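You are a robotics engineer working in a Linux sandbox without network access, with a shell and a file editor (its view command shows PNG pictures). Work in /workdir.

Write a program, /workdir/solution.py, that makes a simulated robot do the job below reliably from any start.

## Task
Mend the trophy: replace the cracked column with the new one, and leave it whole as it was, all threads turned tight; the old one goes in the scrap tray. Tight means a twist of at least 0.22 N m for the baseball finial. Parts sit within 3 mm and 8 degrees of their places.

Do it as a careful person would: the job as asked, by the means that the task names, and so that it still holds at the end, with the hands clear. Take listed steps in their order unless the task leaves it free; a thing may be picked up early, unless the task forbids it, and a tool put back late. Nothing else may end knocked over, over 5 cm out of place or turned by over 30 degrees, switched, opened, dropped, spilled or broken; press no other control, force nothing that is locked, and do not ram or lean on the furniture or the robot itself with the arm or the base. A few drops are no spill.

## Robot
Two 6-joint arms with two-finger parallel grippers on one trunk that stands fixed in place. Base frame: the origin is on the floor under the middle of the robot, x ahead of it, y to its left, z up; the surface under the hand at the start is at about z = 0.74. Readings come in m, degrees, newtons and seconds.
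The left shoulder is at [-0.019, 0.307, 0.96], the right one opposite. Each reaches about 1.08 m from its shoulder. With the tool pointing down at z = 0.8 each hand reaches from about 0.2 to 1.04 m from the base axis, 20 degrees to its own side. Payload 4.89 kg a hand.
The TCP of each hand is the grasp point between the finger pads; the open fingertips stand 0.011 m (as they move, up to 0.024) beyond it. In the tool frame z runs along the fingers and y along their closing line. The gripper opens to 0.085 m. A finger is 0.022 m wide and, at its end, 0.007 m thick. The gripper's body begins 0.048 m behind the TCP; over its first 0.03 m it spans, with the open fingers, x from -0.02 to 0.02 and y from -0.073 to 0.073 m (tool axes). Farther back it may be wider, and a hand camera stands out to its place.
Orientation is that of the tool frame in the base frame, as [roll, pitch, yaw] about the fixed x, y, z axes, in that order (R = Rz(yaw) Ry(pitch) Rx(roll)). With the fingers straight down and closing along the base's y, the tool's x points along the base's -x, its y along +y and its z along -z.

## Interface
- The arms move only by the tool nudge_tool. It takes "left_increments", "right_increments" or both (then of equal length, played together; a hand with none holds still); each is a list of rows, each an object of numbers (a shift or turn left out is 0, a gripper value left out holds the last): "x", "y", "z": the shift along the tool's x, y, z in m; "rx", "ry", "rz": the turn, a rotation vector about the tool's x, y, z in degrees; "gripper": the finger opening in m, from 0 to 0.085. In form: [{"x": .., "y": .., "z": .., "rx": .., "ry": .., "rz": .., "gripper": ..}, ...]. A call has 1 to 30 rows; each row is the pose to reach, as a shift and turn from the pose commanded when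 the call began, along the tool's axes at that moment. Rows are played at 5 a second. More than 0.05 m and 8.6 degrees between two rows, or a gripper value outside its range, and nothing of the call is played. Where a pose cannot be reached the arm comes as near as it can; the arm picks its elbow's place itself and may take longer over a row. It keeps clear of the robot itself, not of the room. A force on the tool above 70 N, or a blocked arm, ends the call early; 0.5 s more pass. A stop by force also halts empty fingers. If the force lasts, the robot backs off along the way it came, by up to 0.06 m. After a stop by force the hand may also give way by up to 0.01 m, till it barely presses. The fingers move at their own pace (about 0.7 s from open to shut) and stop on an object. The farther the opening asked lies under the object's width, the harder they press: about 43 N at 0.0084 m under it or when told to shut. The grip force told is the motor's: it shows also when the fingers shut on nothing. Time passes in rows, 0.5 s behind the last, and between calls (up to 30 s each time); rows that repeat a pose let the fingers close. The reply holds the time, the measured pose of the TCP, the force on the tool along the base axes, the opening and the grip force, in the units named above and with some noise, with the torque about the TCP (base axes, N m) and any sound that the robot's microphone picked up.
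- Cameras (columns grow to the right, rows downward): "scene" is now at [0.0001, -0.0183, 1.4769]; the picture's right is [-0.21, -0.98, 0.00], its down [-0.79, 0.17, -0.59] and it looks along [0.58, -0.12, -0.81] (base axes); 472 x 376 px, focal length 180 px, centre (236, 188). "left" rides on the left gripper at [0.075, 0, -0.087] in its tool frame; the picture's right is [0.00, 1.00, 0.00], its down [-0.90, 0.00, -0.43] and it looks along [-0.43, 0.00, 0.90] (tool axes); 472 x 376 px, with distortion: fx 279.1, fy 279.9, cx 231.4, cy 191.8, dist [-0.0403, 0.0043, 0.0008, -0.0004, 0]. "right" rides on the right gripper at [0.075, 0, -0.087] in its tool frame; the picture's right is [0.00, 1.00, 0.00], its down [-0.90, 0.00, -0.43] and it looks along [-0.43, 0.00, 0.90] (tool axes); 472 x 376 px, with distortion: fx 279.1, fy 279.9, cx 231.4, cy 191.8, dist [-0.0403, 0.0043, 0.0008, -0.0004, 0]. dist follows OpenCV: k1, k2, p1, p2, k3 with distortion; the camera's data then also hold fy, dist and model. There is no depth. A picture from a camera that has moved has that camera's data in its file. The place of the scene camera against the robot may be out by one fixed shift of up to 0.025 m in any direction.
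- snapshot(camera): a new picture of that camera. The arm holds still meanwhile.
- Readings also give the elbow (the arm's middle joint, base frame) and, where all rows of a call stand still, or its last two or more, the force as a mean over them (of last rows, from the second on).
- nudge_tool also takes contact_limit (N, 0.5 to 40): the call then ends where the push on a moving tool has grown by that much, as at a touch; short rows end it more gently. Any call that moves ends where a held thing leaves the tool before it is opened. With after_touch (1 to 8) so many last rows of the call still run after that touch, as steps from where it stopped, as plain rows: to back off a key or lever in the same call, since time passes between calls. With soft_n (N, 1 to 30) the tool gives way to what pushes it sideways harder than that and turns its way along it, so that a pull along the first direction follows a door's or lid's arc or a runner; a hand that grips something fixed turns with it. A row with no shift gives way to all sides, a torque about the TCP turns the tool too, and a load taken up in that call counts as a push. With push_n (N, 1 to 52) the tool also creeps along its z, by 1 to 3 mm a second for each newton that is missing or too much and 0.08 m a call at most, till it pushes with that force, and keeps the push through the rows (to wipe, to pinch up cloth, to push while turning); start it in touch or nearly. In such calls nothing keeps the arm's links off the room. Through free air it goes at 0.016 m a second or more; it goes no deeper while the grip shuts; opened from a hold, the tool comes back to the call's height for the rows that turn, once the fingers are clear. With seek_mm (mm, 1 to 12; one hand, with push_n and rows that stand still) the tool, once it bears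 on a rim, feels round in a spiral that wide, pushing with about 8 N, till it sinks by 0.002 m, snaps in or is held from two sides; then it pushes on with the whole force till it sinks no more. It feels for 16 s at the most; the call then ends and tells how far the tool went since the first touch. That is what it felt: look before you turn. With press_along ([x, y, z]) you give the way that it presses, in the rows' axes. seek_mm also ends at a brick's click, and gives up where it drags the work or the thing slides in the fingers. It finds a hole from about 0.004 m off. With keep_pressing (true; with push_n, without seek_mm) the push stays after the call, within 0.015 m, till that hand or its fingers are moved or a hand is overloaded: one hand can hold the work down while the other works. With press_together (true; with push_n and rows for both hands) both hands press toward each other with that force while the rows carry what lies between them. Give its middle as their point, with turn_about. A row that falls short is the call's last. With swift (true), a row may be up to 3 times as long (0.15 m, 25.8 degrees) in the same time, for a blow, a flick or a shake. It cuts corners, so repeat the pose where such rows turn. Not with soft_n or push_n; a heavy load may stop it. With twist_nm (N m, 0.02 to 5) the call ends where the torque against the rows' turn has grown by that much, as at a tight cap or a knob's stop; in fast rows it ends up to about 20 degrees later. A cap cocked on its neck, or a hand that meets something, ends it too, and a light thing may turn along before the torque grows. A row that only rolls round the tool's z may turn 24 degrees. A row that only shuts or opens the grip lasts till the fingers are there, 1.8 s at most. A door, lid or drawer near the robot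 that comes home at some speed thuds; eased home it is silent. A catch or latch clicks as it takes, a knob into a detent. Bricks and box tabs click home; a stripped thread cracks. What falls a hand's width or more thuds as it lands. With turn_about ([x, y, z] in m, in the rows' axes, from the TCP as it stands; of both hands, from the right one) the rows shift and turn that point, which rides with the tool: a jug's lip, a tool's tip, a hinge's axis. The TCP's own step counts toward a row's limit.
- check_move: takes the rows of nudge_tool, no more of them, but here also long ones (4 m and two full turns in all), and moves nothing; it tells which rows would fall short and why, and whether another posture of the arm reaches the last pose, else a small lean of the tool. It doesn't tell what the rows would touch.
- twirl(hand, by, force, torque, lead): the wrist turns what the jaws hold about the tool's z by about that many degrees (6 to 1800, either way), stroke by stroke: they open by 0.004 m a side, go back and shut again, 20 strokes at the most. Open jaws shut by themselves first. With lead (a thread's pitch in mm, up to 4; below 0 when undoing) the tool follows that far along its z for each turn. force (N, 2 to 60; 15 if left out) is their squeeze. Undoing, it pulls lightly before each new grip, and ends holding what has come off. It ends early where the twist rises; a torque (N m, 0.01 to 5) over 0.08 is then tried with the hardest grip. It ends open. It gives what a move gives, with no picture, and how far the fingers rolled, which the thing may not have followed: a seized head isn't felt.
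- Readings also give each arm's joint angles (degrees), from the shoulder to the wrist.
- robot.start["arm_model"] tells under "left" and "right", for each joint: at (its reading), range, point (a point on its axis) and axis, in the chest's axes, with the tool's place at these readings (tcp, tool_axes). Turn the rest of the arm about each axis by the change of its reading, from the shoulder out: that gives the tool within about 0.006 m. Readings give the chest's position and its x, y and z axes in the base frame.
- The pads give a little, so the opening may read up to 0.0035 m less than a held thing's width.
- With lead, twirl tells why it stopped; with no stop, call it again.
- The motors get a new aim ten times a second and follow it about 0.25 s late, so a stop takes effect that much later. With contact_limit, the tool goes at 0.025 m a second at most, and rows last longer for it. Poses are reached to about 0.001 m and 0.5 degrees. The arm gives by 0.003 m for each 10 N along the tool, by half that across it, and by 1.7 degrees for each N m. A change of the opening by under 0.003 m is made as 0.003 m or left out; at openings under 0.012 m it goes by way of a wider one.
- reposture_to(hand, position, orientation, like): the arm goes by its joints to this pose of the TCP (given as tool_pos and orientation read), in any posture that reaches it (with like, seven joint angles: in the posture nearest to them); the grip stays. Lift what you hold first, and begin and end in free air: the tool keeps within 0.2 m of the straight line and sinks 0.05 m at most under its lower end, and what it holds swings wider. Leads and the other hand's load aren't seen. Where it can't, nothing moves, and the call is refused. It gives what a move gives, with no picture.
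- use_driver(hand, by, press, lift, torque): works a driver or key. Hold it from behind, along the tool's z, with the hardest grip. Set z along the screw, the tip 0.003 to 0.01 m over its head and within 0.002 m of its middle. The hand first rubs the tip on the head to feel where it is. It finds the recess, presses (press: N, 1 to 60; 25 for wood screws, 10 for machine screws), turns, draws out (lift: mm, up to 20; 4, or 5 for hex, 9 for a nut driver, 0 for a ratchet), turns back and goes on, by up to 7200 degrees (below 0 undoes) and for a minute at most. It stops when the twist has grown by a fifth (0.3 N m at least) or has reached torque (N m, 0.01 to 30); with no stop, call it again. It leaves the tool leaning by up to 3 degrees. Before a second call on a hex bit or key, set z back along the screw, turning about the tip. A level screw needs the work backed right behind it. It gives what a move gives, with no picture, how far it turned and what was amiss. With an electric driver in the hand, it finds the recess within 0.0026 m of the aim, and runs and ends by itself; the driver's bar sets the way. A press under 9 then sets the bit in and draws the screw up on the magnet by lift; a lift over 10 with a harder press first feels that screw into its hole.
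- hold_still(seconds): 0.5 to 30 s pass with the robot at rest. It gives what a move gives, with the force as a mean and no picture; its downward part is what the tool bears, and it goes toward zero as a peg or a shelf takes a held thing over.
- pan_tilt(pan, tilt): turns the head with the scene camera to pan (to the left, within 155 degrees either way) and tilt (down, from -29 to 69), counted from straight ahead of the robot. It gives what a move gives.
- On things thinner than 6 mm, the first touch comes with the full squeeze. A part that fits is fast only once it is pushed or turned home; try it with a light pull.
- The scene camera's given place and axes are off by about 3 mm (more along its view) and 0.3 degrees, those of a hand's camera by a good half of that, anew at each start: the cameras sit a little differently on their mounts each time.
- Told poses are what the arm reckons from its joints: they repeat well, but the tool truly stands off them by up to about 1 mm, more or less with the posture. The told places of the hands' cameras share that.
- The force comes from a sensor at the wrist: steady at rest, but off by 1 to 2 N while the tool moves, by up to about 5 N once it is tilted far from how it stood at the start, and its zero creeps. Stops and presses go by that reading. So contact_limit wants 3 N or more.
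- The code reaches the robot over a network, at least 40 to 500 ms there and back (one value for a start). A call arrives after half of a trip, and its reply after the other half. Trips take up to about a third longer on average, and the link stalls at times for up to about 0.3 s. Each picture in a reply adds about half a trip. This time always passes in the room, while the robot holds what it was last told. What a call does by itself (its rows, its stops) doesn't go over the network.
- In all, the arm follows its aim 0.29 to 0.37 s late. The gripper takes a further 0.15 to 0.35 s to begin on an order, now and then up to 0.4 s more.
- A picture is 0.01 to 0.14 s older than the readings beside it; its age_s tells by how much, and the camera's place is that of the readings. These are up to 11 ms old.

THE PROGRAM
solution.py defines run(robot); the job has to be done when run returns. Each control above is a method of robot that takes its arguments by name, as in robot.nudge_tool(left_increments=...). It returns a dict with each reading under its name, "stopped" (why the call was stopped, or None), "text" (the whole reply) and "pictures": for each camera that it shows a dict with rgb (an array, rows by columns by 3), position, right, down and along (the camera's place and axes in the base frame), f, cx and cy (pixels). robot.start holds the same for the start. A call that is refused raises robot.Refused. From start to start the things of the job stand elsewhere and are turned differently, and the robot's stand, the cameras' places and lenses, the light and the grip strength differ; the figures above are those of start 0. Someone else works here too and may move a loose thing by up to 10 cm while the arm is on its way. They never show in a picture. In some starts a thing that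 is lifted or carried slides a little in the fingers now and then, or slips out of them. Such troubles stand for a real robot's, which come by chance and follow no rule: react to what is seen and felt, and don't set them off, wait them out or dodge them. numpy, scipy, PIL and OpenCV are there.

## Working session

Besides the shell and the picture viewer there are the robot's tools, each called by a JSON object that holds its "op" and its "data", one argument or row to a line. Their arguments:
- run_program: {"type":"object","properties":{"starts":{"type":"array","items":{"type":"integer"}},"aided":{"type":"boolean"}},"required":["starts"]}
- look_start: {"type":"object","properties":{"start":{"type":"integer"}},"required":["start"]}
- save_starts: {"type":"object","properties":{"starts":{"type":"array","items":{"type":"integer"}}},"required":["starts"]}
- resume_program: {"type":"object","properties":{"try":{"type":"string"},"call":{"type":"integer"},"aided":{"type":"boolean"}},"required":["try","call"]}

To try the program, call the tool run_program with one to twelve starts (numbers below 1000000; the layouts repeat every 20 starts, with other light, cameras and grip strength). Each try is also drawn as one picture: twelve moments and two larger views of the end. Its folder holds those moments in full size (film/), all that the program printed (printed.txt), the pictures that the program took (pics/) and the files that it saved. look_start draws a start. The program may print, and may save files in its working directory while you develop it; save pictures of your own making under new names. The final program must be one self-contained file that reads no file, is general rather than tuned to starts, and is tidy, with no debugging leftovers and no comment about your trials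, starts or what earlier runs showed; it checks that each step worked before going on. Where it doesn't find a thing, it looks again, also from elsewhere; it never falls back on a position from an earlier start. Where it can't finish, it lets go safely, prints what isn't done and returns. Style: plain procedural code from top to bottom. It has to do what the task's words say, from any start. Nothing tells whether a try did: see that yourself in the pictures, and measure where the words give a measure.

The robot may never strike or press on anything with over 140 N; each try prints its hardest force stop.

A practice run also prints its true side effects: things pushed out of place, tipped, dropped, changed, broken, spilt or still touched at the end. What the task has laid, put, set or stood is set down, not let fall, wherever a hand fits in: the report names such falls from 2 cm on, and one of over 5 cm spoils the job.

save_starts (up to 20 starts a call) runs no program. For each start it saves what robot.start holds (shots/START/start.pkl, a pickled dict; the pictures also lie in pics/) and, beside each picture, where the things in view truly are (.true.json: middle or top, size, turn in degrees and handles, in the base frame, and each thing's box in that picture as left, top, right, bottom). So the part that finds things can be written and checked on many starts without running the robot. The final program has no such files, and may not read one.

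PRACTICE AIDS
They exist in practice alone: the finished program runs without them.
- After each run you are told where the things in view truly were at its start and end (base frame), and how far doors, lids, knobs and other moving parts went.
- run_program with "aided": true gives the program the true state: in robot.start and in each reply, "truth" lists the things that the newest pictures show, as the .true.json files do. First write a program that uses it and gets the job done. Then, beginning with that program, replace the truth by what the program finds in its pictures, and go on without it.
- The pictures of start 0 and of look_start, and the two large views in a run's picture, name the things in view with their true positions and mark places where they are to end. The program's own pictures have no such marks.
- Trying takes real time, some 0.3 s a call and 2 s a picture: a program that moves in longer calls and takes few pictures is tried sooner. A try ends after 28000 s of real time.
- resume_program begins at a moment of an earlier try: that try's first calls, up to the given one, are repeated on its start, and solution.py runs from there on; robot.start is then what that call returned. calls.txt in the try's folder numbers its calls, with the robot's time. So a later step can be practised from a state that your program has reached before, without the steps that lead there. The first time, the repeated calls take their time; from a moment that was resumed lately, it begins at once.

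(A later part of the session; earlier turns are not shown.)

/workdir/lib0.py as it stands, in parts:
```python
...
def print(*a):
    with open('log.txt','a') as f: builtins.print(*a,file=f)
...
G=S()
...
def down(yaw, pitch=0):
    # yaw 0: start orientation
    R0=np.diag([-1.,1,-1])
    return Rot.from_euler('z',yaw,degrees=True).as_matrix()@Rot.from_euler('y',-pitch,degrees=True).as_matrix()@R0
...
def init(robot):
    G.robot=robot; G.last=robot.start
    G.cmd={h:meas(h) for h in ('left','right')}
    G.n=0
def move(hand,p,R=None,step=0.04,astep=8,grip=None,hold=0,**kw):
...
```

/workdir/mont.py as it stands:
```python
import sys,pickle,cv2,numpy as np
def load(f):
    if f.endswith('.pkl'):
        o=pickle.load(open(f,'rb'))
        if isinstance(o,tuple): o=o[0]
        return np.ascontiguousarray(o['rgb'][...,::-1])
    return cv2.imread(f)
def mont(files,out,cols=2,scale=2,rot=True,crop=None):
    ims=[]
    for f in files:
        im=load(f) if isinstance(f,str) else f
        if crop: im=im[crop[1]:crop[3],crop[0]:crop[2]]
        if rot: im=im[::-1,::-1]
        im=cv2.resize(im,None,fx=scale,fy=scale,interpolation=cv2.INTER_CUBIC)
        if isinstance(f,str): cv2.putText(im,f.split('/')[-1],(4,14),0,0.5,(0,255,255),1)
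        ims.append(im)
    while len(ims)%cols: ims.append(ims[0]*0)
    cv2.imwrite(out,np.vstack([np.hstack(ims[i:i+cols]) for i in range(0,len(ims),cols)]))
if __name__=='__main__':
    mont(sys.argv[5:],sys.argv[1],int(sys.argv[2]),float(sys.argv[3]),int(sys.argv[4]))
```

```bash
cd /workdir; R=runs/005_start3; python3 mont.py my/a.png 3 1.3 1 $R/fin_free.pkl $R/fin_up.pkl $R/urn_up.pkl $R/riser_up.pkl $R/disc_up.pkl $R/rod0.pkl $R/fin_table.pkl $R/urn_top.pkl $R/urn_table.pkl;  python3 mont.py my/b.png 4 1.0 1 $R/{riser,disc,ring,cracked}_{top,hand0,hand1,table}.pkl
```

```text
(no output)
```

View /workdir/my/a.png

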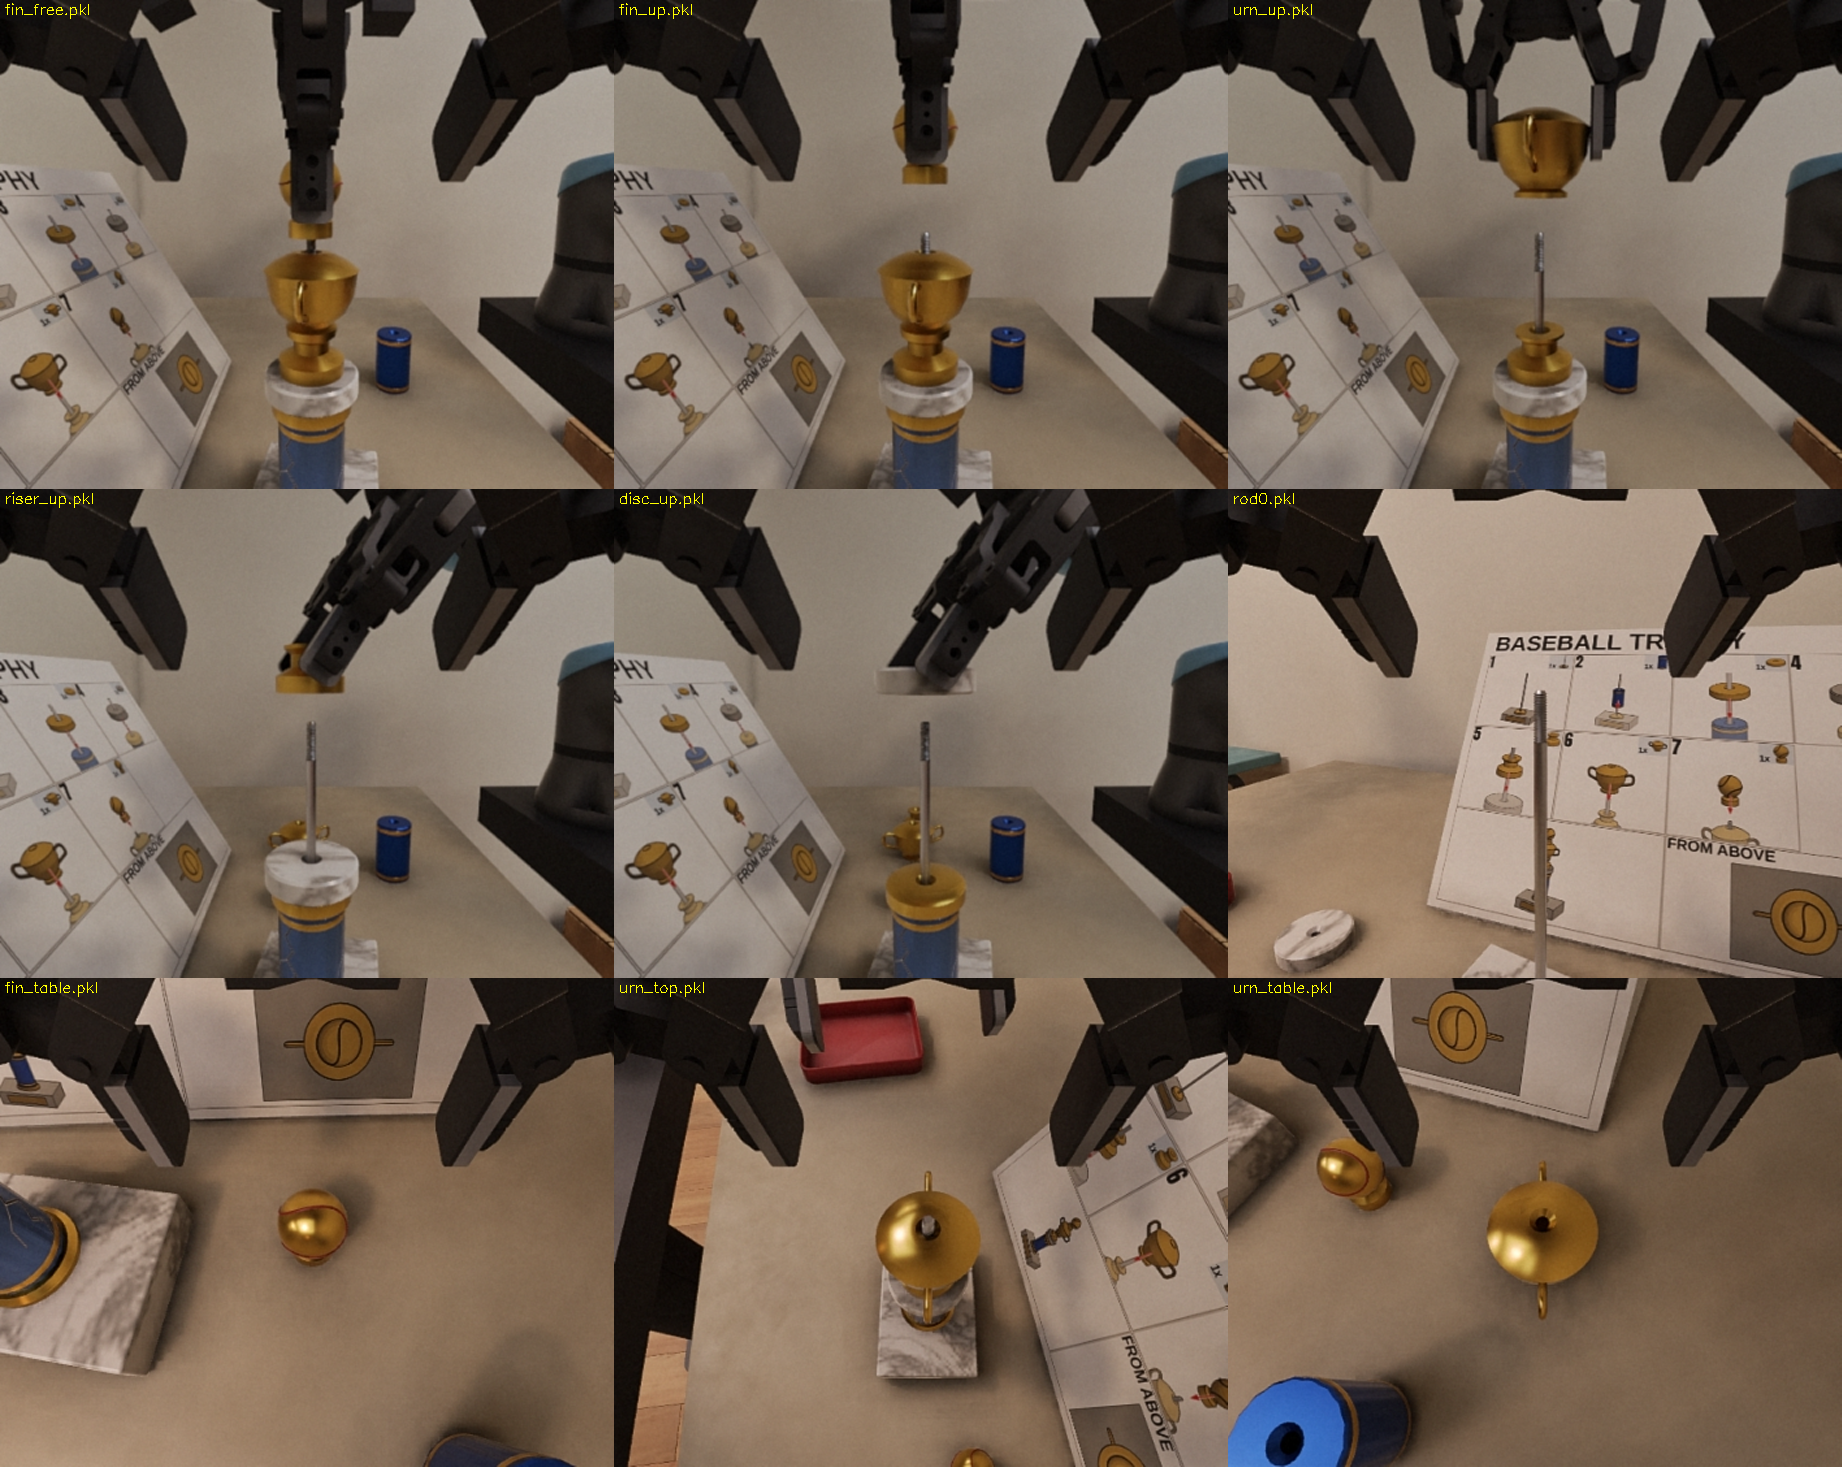

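View /workdir/my/b.png

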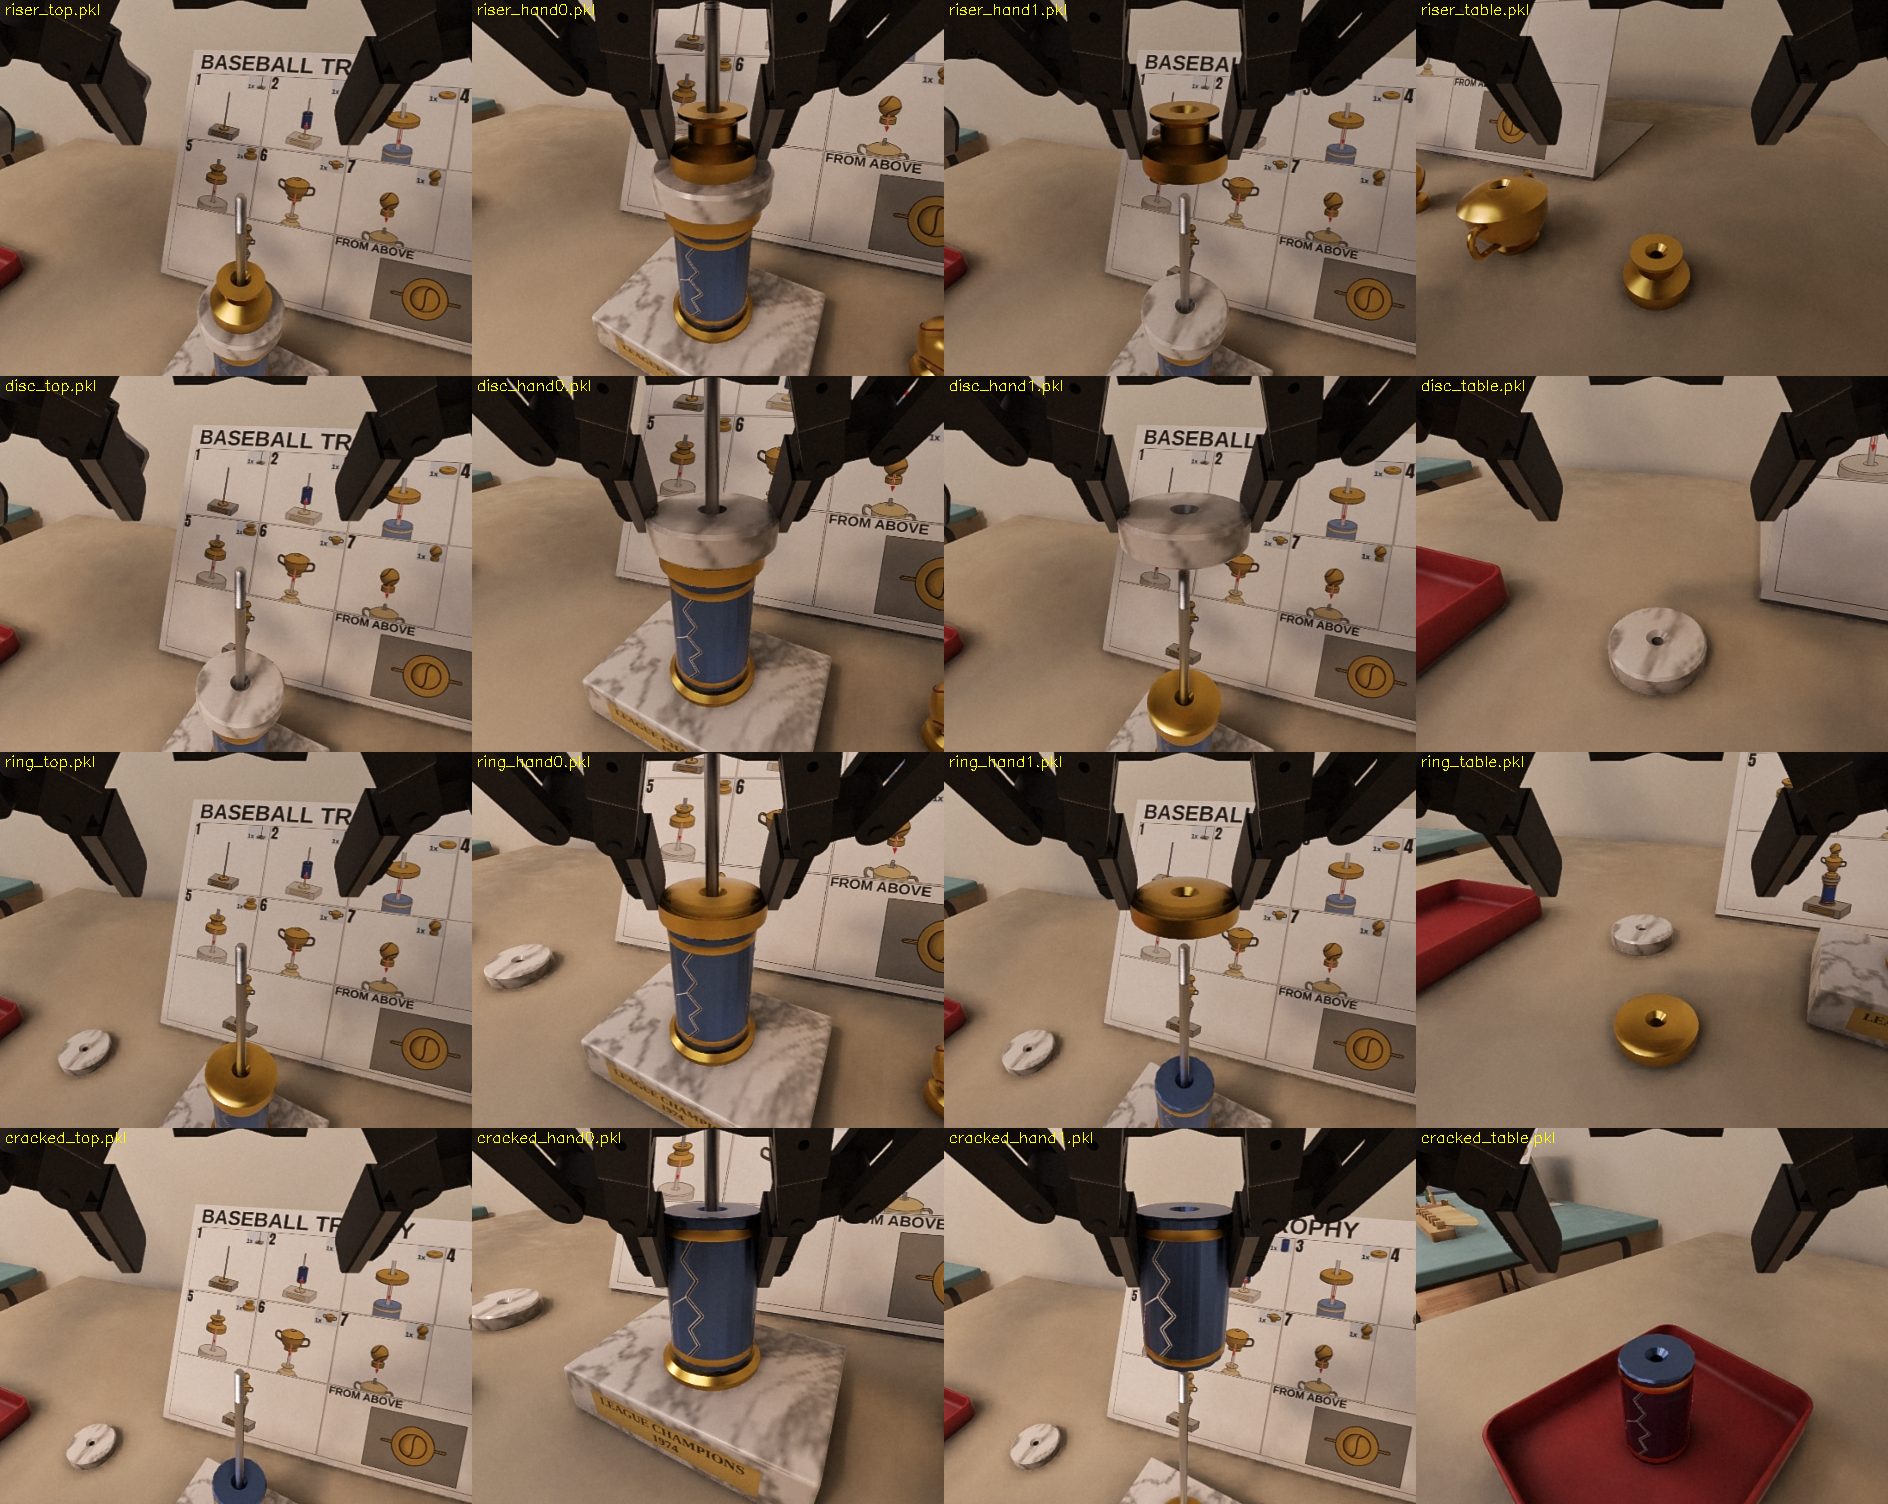

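```bash
cd /workdir; cat > vis0.py <<'EOF'
import numpy as np, cv2, pickle, json
def project(pic,P):
    d=np.asarray(P,float)-pic['position']
    z=d@pic['along']; z=np.maximum(z,1e-3)
    x=d@pic['right']/z; y=d@pic['down']/z
    if 'dist' in pic:
        k1,k2,p1,p2,k3=pic['dist']; r2=np.minimum(x*x+y*y,3)
        g=1+r2*(k1+r2*(k2+r2*k3))
        x,y=x*g+2*p1*x*y+p2*(r2+2*x*x),y*g+p1*(r2+2*y*y)+2*p2*x*y
    return np.stack([pic['cx']+pic['f']*x,pic['cy']+pic.get('fy',pic['f'])*y],-1)
def plan_view(pic,z=0.74,res=0.004,xr=(0.1,1.1),yr=(-0.9,0.7)):
    X,Y=np.meshgrid(np.arange(xr[1],xr[0],-res),np.arange(yr[1],yr[0],-res),indexing='ij')
    uv=project(pic,np.stack([X,Y,X*0+z],-1)).astype(np.float32)
    return cv2.remap(pic['rgb'],uv[...,0],uv[...,1],cv2.INTER_LINEAR)
def start(i): return pickle.load(open(f'shots/{i}/start.pkl','rb'))
def things(i):
    th={}
    for c in ['scene','left','right']:
        for t in json.load(open(f'shots/{i}/pics/000_{c}.true.json'))['things']: th[t['name']]=t
    return th
EOF
python3 - <<'EOF'
from vis0 import *
ims=[]
for i in range(20):
    im=plan_view(start(i)['pictures']['scene'])[...,::-1].copy()
    for x in np.arange(0.2,1.1,0.2):
        for y in np.arange(-0.8,0.7,0.2):
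            cv2.circle(im,(int(round((0.7-y)/0.004)),int(round((1.1-x)/0.004))),1,(0,255,0) if abs(y)>0.01 else (0,0,255),-1)
    t=things(i).get('trophy leaflet')
    if t:
        a=np.radians(t['yaw']); u=np.array([np.cos(a),np.sin(a)]); v=np.array([-u[1],u[0]])
        pts=[np.array(t['centre'][:2])+u*0.21*s+v*0.0965*r for s,r in((1,1),(1,-1),(-1,-1),(-1,1))]
        cv2.polylines(im,[np.array([[(0.7-p[1])/0.004,(1.1-p[0])/0.004] for p in pts]).round().astype(np.int32)],True,(255,0,0),1)
    cv2.putText(im,str(i),(4,14),0,0.5,(0,255,255),1)
    ims.append(im)
cv2.imwrite('my/a.png',np.vstack([np.hstack(ims[r*4:r*4+4]) for r in range(5)]))
EOF
```

```text
(no output)
```

View /workdir/my/a.png

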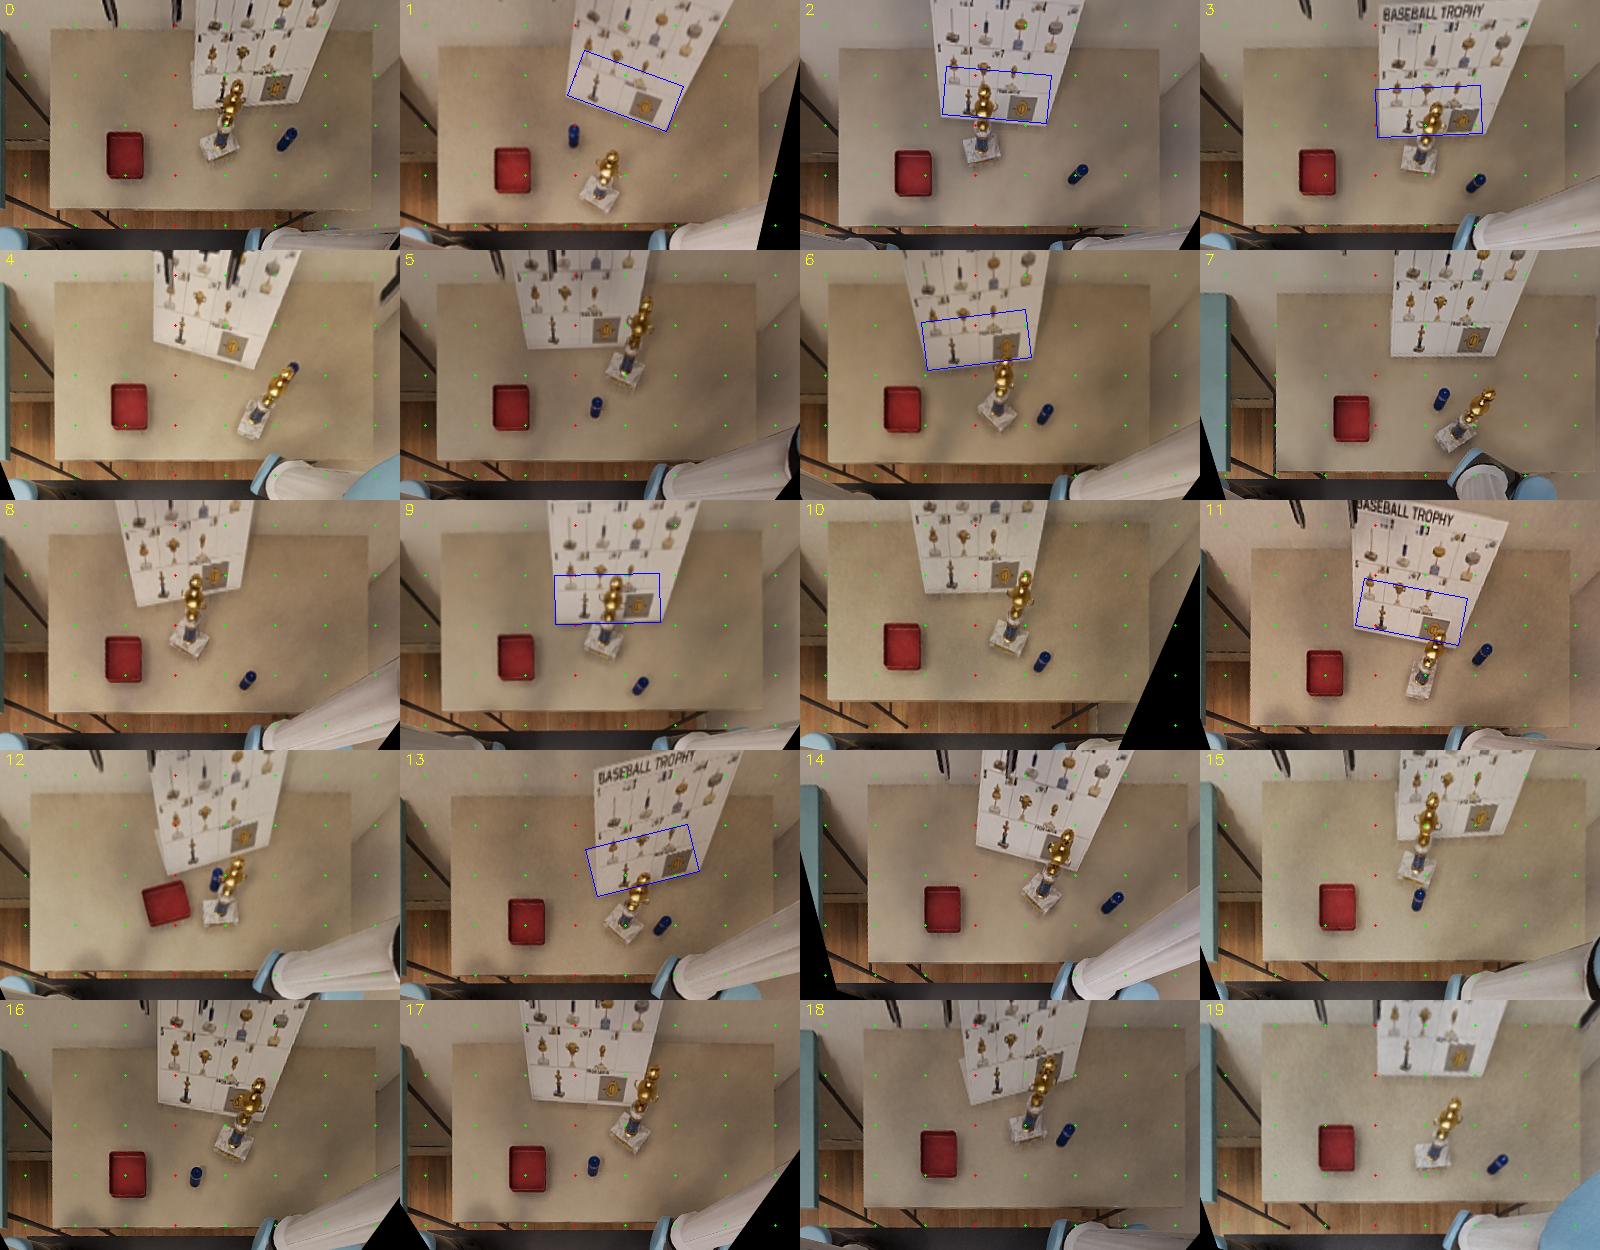

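View /workdir/runs/005_start3/film.png

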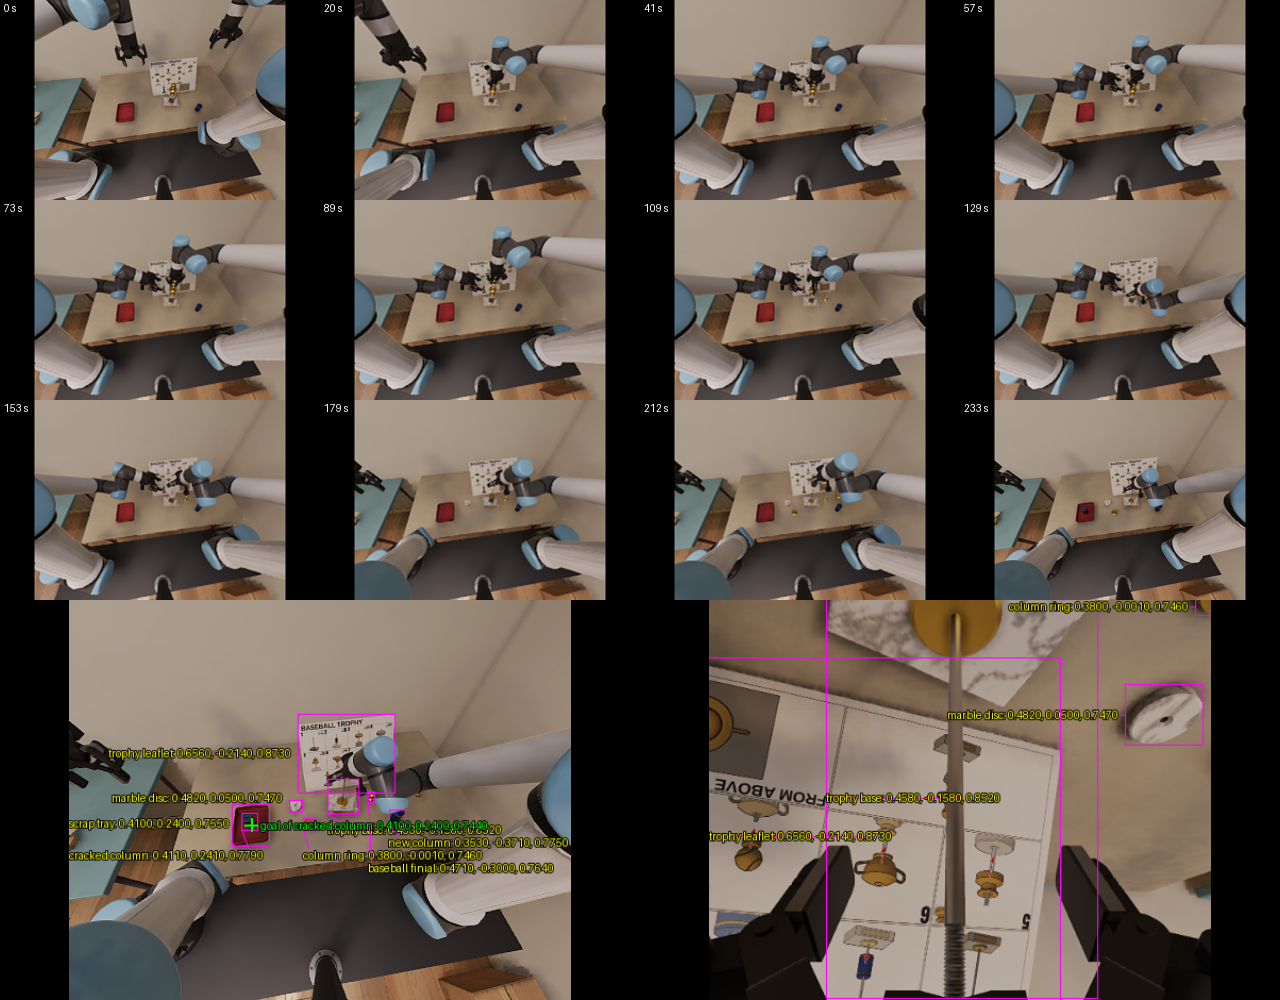

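```bash
cd /workdir; cat > explore5.py <<'EOF'
def run(robot):
    init(robot)
    move('left',[0.40,0.52,1.2])
    print(G.last['text'])
    r=robot.pan_tilt(pan=-10,tilt=50); print(r['text'],list(r['pictures']) if 'pictures' in r else None)
    B=np.array([0.06,-0.42]); res=[]
    move('right',[0.6,-0.3,1.1],down(0))
    p0,R0=G.cmd['right']
    first=True
    for az in (-10,50):
      for th in (0,35,-50):
        for z in (0.77,0.9,1.03):
          for dl in (0,-50,50,-100,100,-150,150):
            if th==0 and dl not in (0,100,-100): continue
            rows=[];poses=[]
            def row(rad,dl_,th_,z_):
                a=np.radians(az)
                p=np.array([*(B+rad*np.array([np.cos(a),np.sin(a)])),z_])
                R=down(az-np.degrees(np.arcsin(0.134/rad))+dl_,th_)
                rv=Rot.from_matrix(R0.T@R).as_rotvec(degrees=True); d=R0.T@(p-p0)
                rows.append(dict(zip(['x','y','z','rx','ry','rz'],map(float,[*d,*rv])))); poses.append((p,R))
            row(0.6,dl/2,th/2,1.1); row(0.6,dl,th,z)
            for rad in np.arange(0.5,0.21,-0.015): row(rad,dl,th,z)
            r=robot.check_move(right_increments=rows)
            if first: print(r); first=False
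            res.append((az,th,z,dl,poses,r['text']))
    pickle.dump(res,open('cm.pkl','wb'))
    print(robot.hold_still(seconds=0.5)['clock'])
EOF
cat lib0.py explore5.py > solution.py
```

```text
(no output)
```

{"op": "run_program", "data": {
  "starts": [3]
}}

```text
start 3: the program ran to its end; ended at 46 s after 106 calls; force stops 0; side effects: none; picture: runs/006_start3/film.png
truly, at the start (base frame, m): trophy base middle [0.453, -0.159, 0.849], turned -98.0 degrees; new column middle [0.353, -0.371, 0.775], turned -22.0 degrees; column ring middle [0.453, -0.159, 0.853], turned -98.0 degrees; marble disc middle [0.453, -0.159, 0.866], turned -98.0 degrees; cup riser middle [0.453, -0.159, 0.886], turned -98.0 degrees; trophy urn middle [0.453, -0.159, 0.923], turned -98.0 degrees; baseball finial middle [0.453, -0.159, 0.971], turned -98.0 degrees; cracked column middle [0.453, -0.159, 0.812], turned -98.0 degrees; scrap top [0.41, 0.24, 0.744], turned -90.0 degrees; trophy leaflet middle [0.656, -0.214, 0.873], turned -88.0 degrees
truly, at the end (base frame, m): trophy base middle [0.453, -0.159, 0.849], turned -98.0 degrees; new column middle [0.353, -0.371, 0.775], turned -22.0 degrees; column ring middle [0.453, -0.159, 0.853], turned -98.0 degrees; marble disc middle [0.453, -0.159, 0.866], turned -98.0 degrees; cup riser middle [0.453, -0.159, 0.886], turned -98.0 degrees; trophy urn middle [0.453, -0.159, 0.923], turned -98.0 degrees; baseball finial middle [0.453, -0.159, 0.971], turned -98.0 degrees; cracked column middle [0.453, -0.159, 0.812], turned -98.0 degrees; scrap top [0.41, 0.24, 0.744], turned -90.0 degrees; trophy leaflet middle [0.656, -0.214, 0.873], turned -88.0 degrees
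```

```bash
cd /workdir; R=$(ls -d runs/* | tail -1); tail -4 $R/log.txt | cut -c1-1500; python3 -c "
import pickle
r=pickle.load(open('$R/cm.pkl','rb'))
for k in (10,25,33): print(r[k][:4],r[k][5][:900])
"
```

```text
head pan, tilt: [-9.9, 50.0] []
move right [ 0.6 -0.3  1.1] -> [ 0.5997 -0.2999  1.0999] ang 0.22 F [0.3, 0.4, 0.3] T [-0.05, 0.05, 0.02] w 0.0851 0.0 stop None t 6.6 []
{'stopped': None, 'text': "right hand would fall short: row 19, 20, 21, 22 (row 19: the arm would meet the robot's body; short by 0.013 m and 2.0 degrees; no clear posture reaches the last pose from here; it does with the tool turned by [1.0, 15.0, 0.0] degrees about the base axes)", 'right hand would fall short': "row 19, 20, 21, 22 (row 19: the arm would meet the robot's body; short by 0.013 m and 2.0 degrees; no clear posture reaches the last pose from here; it does with the tool turned by [1.0, 15.0, 0.0] degrees about the base axes)", 'pictures': {}}
45.3
(-10, 35, 0.77, -50) right hand would fall short: row 19, 20, 21, 22 (row 19: the arm would meet the robot's body; short by 0.017 m and 2.0 degrees; another posture of the arm reaches the last pose)
(-10, 35, 1.03, 50) right hand would fall short: row 16, 17, 18, 19, 20, 21, 22 (row 16: the arm would meet the robot's body; short by 0.016 m and 1.0 degrees; no clear posture reaches the last pose from here; it does with the tool turned by [17.0, 22.0, 12.0] degrees about the base axes)
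(-10, -50, 0.77, -100) right hand would fall short: row 15, 16, 17, 18, 19, 20, 21, 22 (row 15: the arm would meet the robot's body; short by 0.009 m and 1.0 degrees; no clear posture reaches the last pose from here; it does with the tool turned by [16.0, 10.0, 23.0] degrees about the base axes)
```

```bash
cd /workdir; cat > kin0.py <<'EOF'
import numpy as np, pickle, re
from scipy.spatial.transform import Rotation as Rot
def spin(axis,deg):
    x,y,z=axis; K=np.array([[0,-z,y],[z,0,-x],[-y,x,0]]); a=np.radians(deg)
    return np.eye(3)+np.sin(a)*K+(1-np.cos(a))*K@K
def fk(m,q,chest=np.array([0,0,0.96])):
    R=np.eye(3); t=chest.copy(); pts=[];ax=[]
    for i in (0,1,3,4,5,6):
        a=np.array(m['axis'][i]); a=a/np.linalg.norm(a); c=np.array(m['point'][i])
        pts.append(R@c+t); ax.append(R@a)
        S=spin(a,q[i]-m['at'][i]); t=t+R@(c-S@c); R=R@S
    return R@m['tcp']+t, R@np.array(m['tool_axes']).T, np.array(pts), np.array(ax)
def ik(m,p,R,q):
    q=np.array(q,float)
    for it in range(40):
        p1,R1,pts,ax=fk(m,q)
        e=np.r_[p-p1,0.3*Rot.from_matrix(R@R1.T).as_rotvec()]
        if np.linalg.norm(e)<1e-4: return q
        J=np.vstack([np.cross(ax,p1-pts).T,0.3*ax.T])
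        d=np.degrees(np.linalg.solve(J.T@J+1e-5*np.eye(6),J.T@e))
        q[[0,1,3,4,5,6]]+=d*min(1,20/np.abs(d).max())
    return None
if __name__=='__main__':
    m=pickle.load(open('shots/3/start.pkl','rb'))['arm_model']['right']
    res=pickle.load(open('runs/006_start3/cm.pkl','rb'))
    for az,th,z,dl,poses,text in res:
        g=re.search(r'row (\d+): ([^;]*);',text)
        n=int(g.group(1)) if g else len(poses)+1
        q=m['at']
        for p,R in poses[:max(1,n-1)]:
            q1=ik(m,p,R,q)
            if q1 is None: break
            q=q1
        pts=fk(m,q)[2]
        print(az,th,z,dl,'n',n,'rad',np.hypot(p[0]-0.06,p[1]+0.42).round(3),'q',np.round(q).astype(int)[[0,1,3,4,5,6]],'d_sh',[float(np.linalg.norm(pts[k]-pts[1]).round(2)) for k in (3,4,5)],'r',[float(np.hypot(pts[k,0]-0.06,pts[k,1]+0.42).round(2)) for k in (3,4,5)],g.group(2)[-12:] if g else '')
EOF
python3 kin0.py | awk 'NR<=51 || NR%3==0'
```

```text
-10 0 0.77 0 n 19 rad 0.275 q [-39   2 159 162  90   0] d_sh [0.2, 0.15, 0.24] r [0.14, 0.19, 0.28] robot's body
-10 0 0.77 -100 n 19 rad 0.275 q [-39   2 159 162  90 100] d_sh [0.2, 0.15, 0.24] r [0.14, 0.19, 0.27] robot's body
-10 0 0.77 100 n 19 rad 0.275 q [ -39    2  159  162   90 -100] d_sh [0.2, 0.15, 0.24] r [0.14, 0.19, 0.27] robot's body
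-10 0 0.9 0 n 22 rad 0.23 q [-46 -41 152 111  90   0] d_sh [0.24, 0.2, 0.2] r [0.09, 0.16, 0.23] robot's body
-10 0 0.9 -100 n 23 rad 0.215 q [-49 -46 153 106  90 100] d_sh [0.23, 0.19, 0.19] r [0.07, 0.15, 0.21] 
-10 0 0.9 100 n 23 rad 0.215 q [ -49  -46  153  106   90 -100] d_sh [0.23, 0.19, 0.19] r [0.07, 0.15, 0.21] 
-10 0 1.03 0 n 23 rad 0.215 q [-49 -49 134  85  90   0] d_sh [0.35, 0.32, 0.27] r [0.07, 0.15, 0.22] 
-10 0 1.03 -100 n 23 rad 0.215 q [-49 -49 134  85  90 100] d_sh [0.35, 0.32, 0.27] r [0.07, 0.15, 0.21] 
-10 0 1.03 100 n 23 rad 0.215 q [ -49  -49  134   85   90 -100] d_sh [0.35, 0.32, 0.27] r [0.07, 0.15, 0.21] 
-10 35 0.77 0 n 11 rad 0.395 q [-30  41 158 234  90   0] d_sh [0.21, 0.16, 0.3] r [0.15, 0.2, 0.32] robot's body
-10 35 0.77 -50 n 19 rad 0.275 q [ -9  24 159 191 124  77] d_sh [0.2, 0.15, 0.28] r [0.15, 0.2, 0.27] robot's body
-10 35 0.77 50 n 11 rad 0.395 q [-52  27 159 198  57 -69] d_sh [0.2, 0.15, 0.28] r [0.15, 0.2, 0.33] robot's body
-10 35 0.77 -100 n 23 rad 0.215 q [-18  11 149 135 116 137] d_sh [0.25, 0.22, 0.28] r [0.21, 0.25, 0.28] 
-10 35 0.77 100 n 18 rad 0.29 q [ -67    5  157  139   64 -135] d_sh [0.21, 0.16, 0.23] r [0.16, 0.21, 0.28] robot's body
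-10 35 0.77 -150 n 11 rad 0.395 q [-22  28 116 110 102 162] d_sh [0.45, 0.44, 0.47] r [0.43, 0.45, 0.48] he shoulder)
-10 35 0.77 150 n 23 rad 0.215 q [ -63    3  153  123   81 -167] d_sh [0.23, 0.19, 0.22] r [0.18, 0.22, 0.26] 
-10 35 0.9 0 n 12 rad 0.38 q [-31  -8 158 185  90   0] d_sh [0.2, 0.16, 0.28] r [0.13, 0.19, 0.31] robot's body
-10 35 0.9 -50 n 23 rad 0.215 q [ -9 -28 155 128 125  90] d_sh [0.22, 0.18, 0.23] r [0.11, 0.18, 0.23] 
-10 35 0.9 50 n 14 rad 0.35 q [-60 -30 158 137  56 -75] d_sh [0.2, 0.16, 0.22] r [0.1, 0.16, 0.28] robot's body
-10 35 0.9 -100 n 23 rad 0.215 q [-18 -14 140 102 116 137] d_sh [0.31, 0.28, 0.28] r [0.21, 0.25, 0.28] 
-10 35 0.9 100 n 19 rad 0.275 q [ -70  -29  148   95   64 -137] d_sh [0.26, 0.23, 0.2] r [0.14, 0.19, 0.26] robot's body
-10 35 0.9 -150 n 11 rad 0.395 q [-22  14 110  91 102 162] d_sh [0.49, 0.47, 0.47] r [0.43, 0.45, 0.48] he shoulder)
-10 35 0.9 150 n 23 rad 0.215 q [ -63  -22  142   87   81 -167] d_sh [0.3, 0.27, 0.22] r [0.18, 0.22, 0.26] 
-10 35 1.03 0 n 17 rad 0.305 q [-36 -52 149 132  90   0] d_sh [0.25, 0.22, 0.27] r [0.05, 0.14, 0.23] robot's body
-10 35 1.03 -50 n 23 rad 0.215 q [ -9 -40 138  99 125  90] d_sh [0.32, 0.29, 0.29] r [0.11, 0.18, 0.23] 
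-10 35 1.03 50 n 16 rad 0.32 q [-68 -53 142  94  55 -82] d_sh [0.3, 0.27, 0.25] r [0.05, 0.14, 0.25] robot's body
-10 35 1.03 -100 n 23 rad 0.215 q [-18 -24 125  77 116 137] d_sh [0.4, 0.38, 0.33] r [0.21, 0.25, 0.28] 
-10 35 1.03 100 n 21 rad 0.245 q [ -80  -44  133   62   67 -142] d_sh [0.35, 0.33, 0.24] r [0.1, 0.17, 0.23] robot's body
-10 35 1.03 -150 n 11 rad 0.395 q [-22   7  98  72 102 162] d_sh [0.55, 0.54, 0.5] r [0.43, 0.45, 0.48] he shoulder)
-10 35 1.03 150 n 23 rad 0.215 q [ -63  -29  126   63   81 -167] d_sh [0.39, 0.37, 0.28] r [0.18, 0.22, 0.26] 
-10 -50 0.77 0 n 23 rad 0.215 q [-49  19 138 107  90   0] d_sh [0.32, 0.29, 0.29] r [0.29, 0.32, 0.31] 
-10 -50 0.77 -50 n 23 rad 0.215 q [-78  11 153 116  74  14] d_sh [0.23, 0.19, 0.21] r [0.19, 0.23, 0.24] 
-10 -50 0.77 50 n 23 rad 0.215 q [-24  21 136 109 109 -17] d_sh [0.34, 0.31, 0.32] r [0.31, 0.33, 0.32] 
-10 -50 0.77 -100 n 15 rad 0.335 q [-72  17 158 145  48  50] d_sh [0.21, 0.16, 0.24] r [0.16, 0.21, 0.29] robot's body
-10 -50 0.77 100 n 23 rad 0.215 q [ -5  19 147 132 129 -44] d_sh [0.27, 0.24, 0.3] r [0.23, 0.27, 0.28] 
-10 -50 0.77 -150 n 6 rad 0.47 q [-46  51 151 240  55 143] d_sh [0.24, 0.21, 0.33] r [0.18, 0.23, 0.37] robot's body
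-10 -50 0.77 150 n 14 rad 0.35 q [  -7   52  154  240  129 -137] d_sh [0.23, 0.19, 0.31] r [0.16, 0.21, 0.3] robot's body
-10 -50 0.9 0 n 23 rad 0.215 q [-49  -1 132  80  90   0] d_sh [0.36, 0.34, 0.28] r [0.29, 0.32, 0.31] 
-10 -50 0.9 -50 n 22 rad 0.23 q [-73 -13 142  81  73  15] d_sh [0.3, 0.27, 0.21] r [0.21, 0.25, 0.26] robot's body
-10 -50 0.9 50 n 23 rad 0.215 q [-24   1 129  84 109 -17] d_sh [0.37, 0.35, 0.31] r [0.31, 0.33, 0.32] 
-10 -50 0.9 -100 n 17 rad 0.305 q [-80 -28 153  91  51  43] d_sh [0.24, 0.2, 0.18] r [0.12, 0.18, 0.26] robot's body
-10 -50 0.9 100 n 23 rad 0.215 q [ -5  -7 140 100 129 -44] d_sh [0.31, 0.28, 0.28] r [0.23, 0.27, 0.28] 
-10 -50 0.9 -150 n 8 rad 0.44 q [-49   9 160 205  53 141] d_sh [0.2, 0.15, 0.28] r [0.14, 0.2, 0.33] robot's body
-10 -50 0.9 150 n 15 rad 0.335 q [  -6    7  159  199  130 -135] d_sh [0.2, 0.16, 0.29] r [0.15, 0.2, 0.28] robot's body
-10 -50 1.03 0 n 23 rad 0.215 q [-49 -12 119  57  90   0] d_sh [0.44, 0.42, 0.32] r [0.29, 0.32, 0.31] 
-10 -50 1.03 -50 n 23 rad 0.215 q [-78 -28 129  53  74  14] d_sh [0.38, 0.35, 0.24] r [0.19, 0.23, 0.24] 
-10 -50 1.03 50 n 23 rad 0.215 q [-24  -9 117  61 109 -17] d_sh [0.45, 0.43, 0.35] r [0.31, 0.33, 0.32] 
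-10 -50 1.03 -100 n 19 rad 0.275 q [-91 -46 137  53  55  35] d_sh [0.33, 0.3, 0.21] r [0.09, 0.16, 0.22] robot's body
-10 -50 1.03 100 n 23 rad 0.215 q [ -5 -19 127  74 129 -44] d_sh [0.39, 0.37, 0.33] r [0.23, 0.27, 0.28] 
-10 -50 1.03 -150 n 11 rad 0.395 q [-57 -41 153 145  50 135] d_sh [0.23, 0.19, 0.27] r [0.08, 0.16, 0.29] he shoulder)
-10 -50 1.03 150 n 23 rad 0.215 q [   3  -44  148  114  139 -103] d_sh [0.26, 0.23, 0.26] r [0.08, 0.16, 0.2] 
50 0 0.77 100 n 19 rad 0.275 q [  21    2  159  162   90 -100] d_sh [0.2, 0.15, 0.24] r [0.14, 0.19, 0.27] robot's body
50 0 0.9 100 n 23 rad 0.215 q [  11  -46  153  106   90 -100] d_sh [0.23, 0.19, 0.19] r [0.07, 0.15, 0.21] 
50 0 1.03 100 n 23 rad 0.215 q [  11  -49  134   85   90 -100] d_sh [0.35, 0.32, 0.27] r [0.07, 0.15, 0.21] 
50 35 0.77 50 n 11 rad 0.395 q [  8  27 159 198  57 -69] d_sh [0.2, 0.15, 0.28] r [0.15, 0.2, 0.33] robot's body
50 35 0.77 -150 n 22 rad 0.23 q [ 27  12 142 120 100 165] d_sh [0.3, 0.27, 0.3] r [0.26, 0.29, 0.31] robot's body
50 35 0.9 -50 n 23 rad 0.215 q [ 51 -28 155 128 125  90] d_sh [0.22, 0.18, 0.23] r [0.11, 0.18, 0.23] 
50 35 0.9 100 n 19 rad 0.275 q [ -10  -29  148   95   64 -137] d_sh [0.26, 0.23, 0.2] r [0.14, 0.19, 0.26] robot's body
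50 35 1.03 0 n 23 rad 0.215 q [ 11 -80 150 104  90   0] d_sh [0.25, 0.22, 0.21] r [0.05, 0.14, 0.16] 
50 35 1.03 -100 n 23 rad 0.215 q [ 42 -24 125  77 116 137] d_sh [0.4, 0.38, 0.33] r [0.21, 0.25, 0.28] 
50 35 1.03 150 n 2 rad 0.6 q [ 30   9  89 100  73 -82] d_sh [0.6, 0.58, 0.62] r [0.45, 0.47, 0.58] he shoulder)
50 -50 0.77 50 n 20 rad 0.26 q [ 40  24 129 107 112 -19] d_sh [0.38, 0.35, 0.37] r [0.35, 0.37, 0.36] robot's body
50 -50 0.77 -150 n 7 rad 0.455 q [ 13  53 154 244  54 142] d_sh [0.23, 0.19, 0.31] r [0.16, 0.21, 0.35] robot's body
50 -50 0.9 -50 n 22 rad 0.23 q [-13 -13 142  81  73  15] d_sh [0.3, 0.27, 0.21] r [0.21, 0.25, 0.26] robot's body
50 -50 0.9 100 n 23 rad 0.215 q [ 55  -7 140 100 129 -44] d_sh [0.31, 0.28, 0.28] r [0.23, 0.27, 0.28] 
50 -50 1.03 0 n 23 rad 0.215 q [ 11 -12 119  57  90   0] d_sh [0.44, 0.42, 0.32] r [0.29, 0.32, 0.31] 
50 -50 1.03 -100 n 19 rad 0.275 q [-31 -46 137  53  55  35] d_sh [0.33, 0.3, 0.21] r [0.09, 0.16, 0.22] robot's body
50 -50 1.03 150 n 2 rad 0.6 q [ 46  21  72  82 113 -64] d_sh [0.67, 0.66, 0.68] r [0.54, 0.56, 0.63] he shoulder)
```

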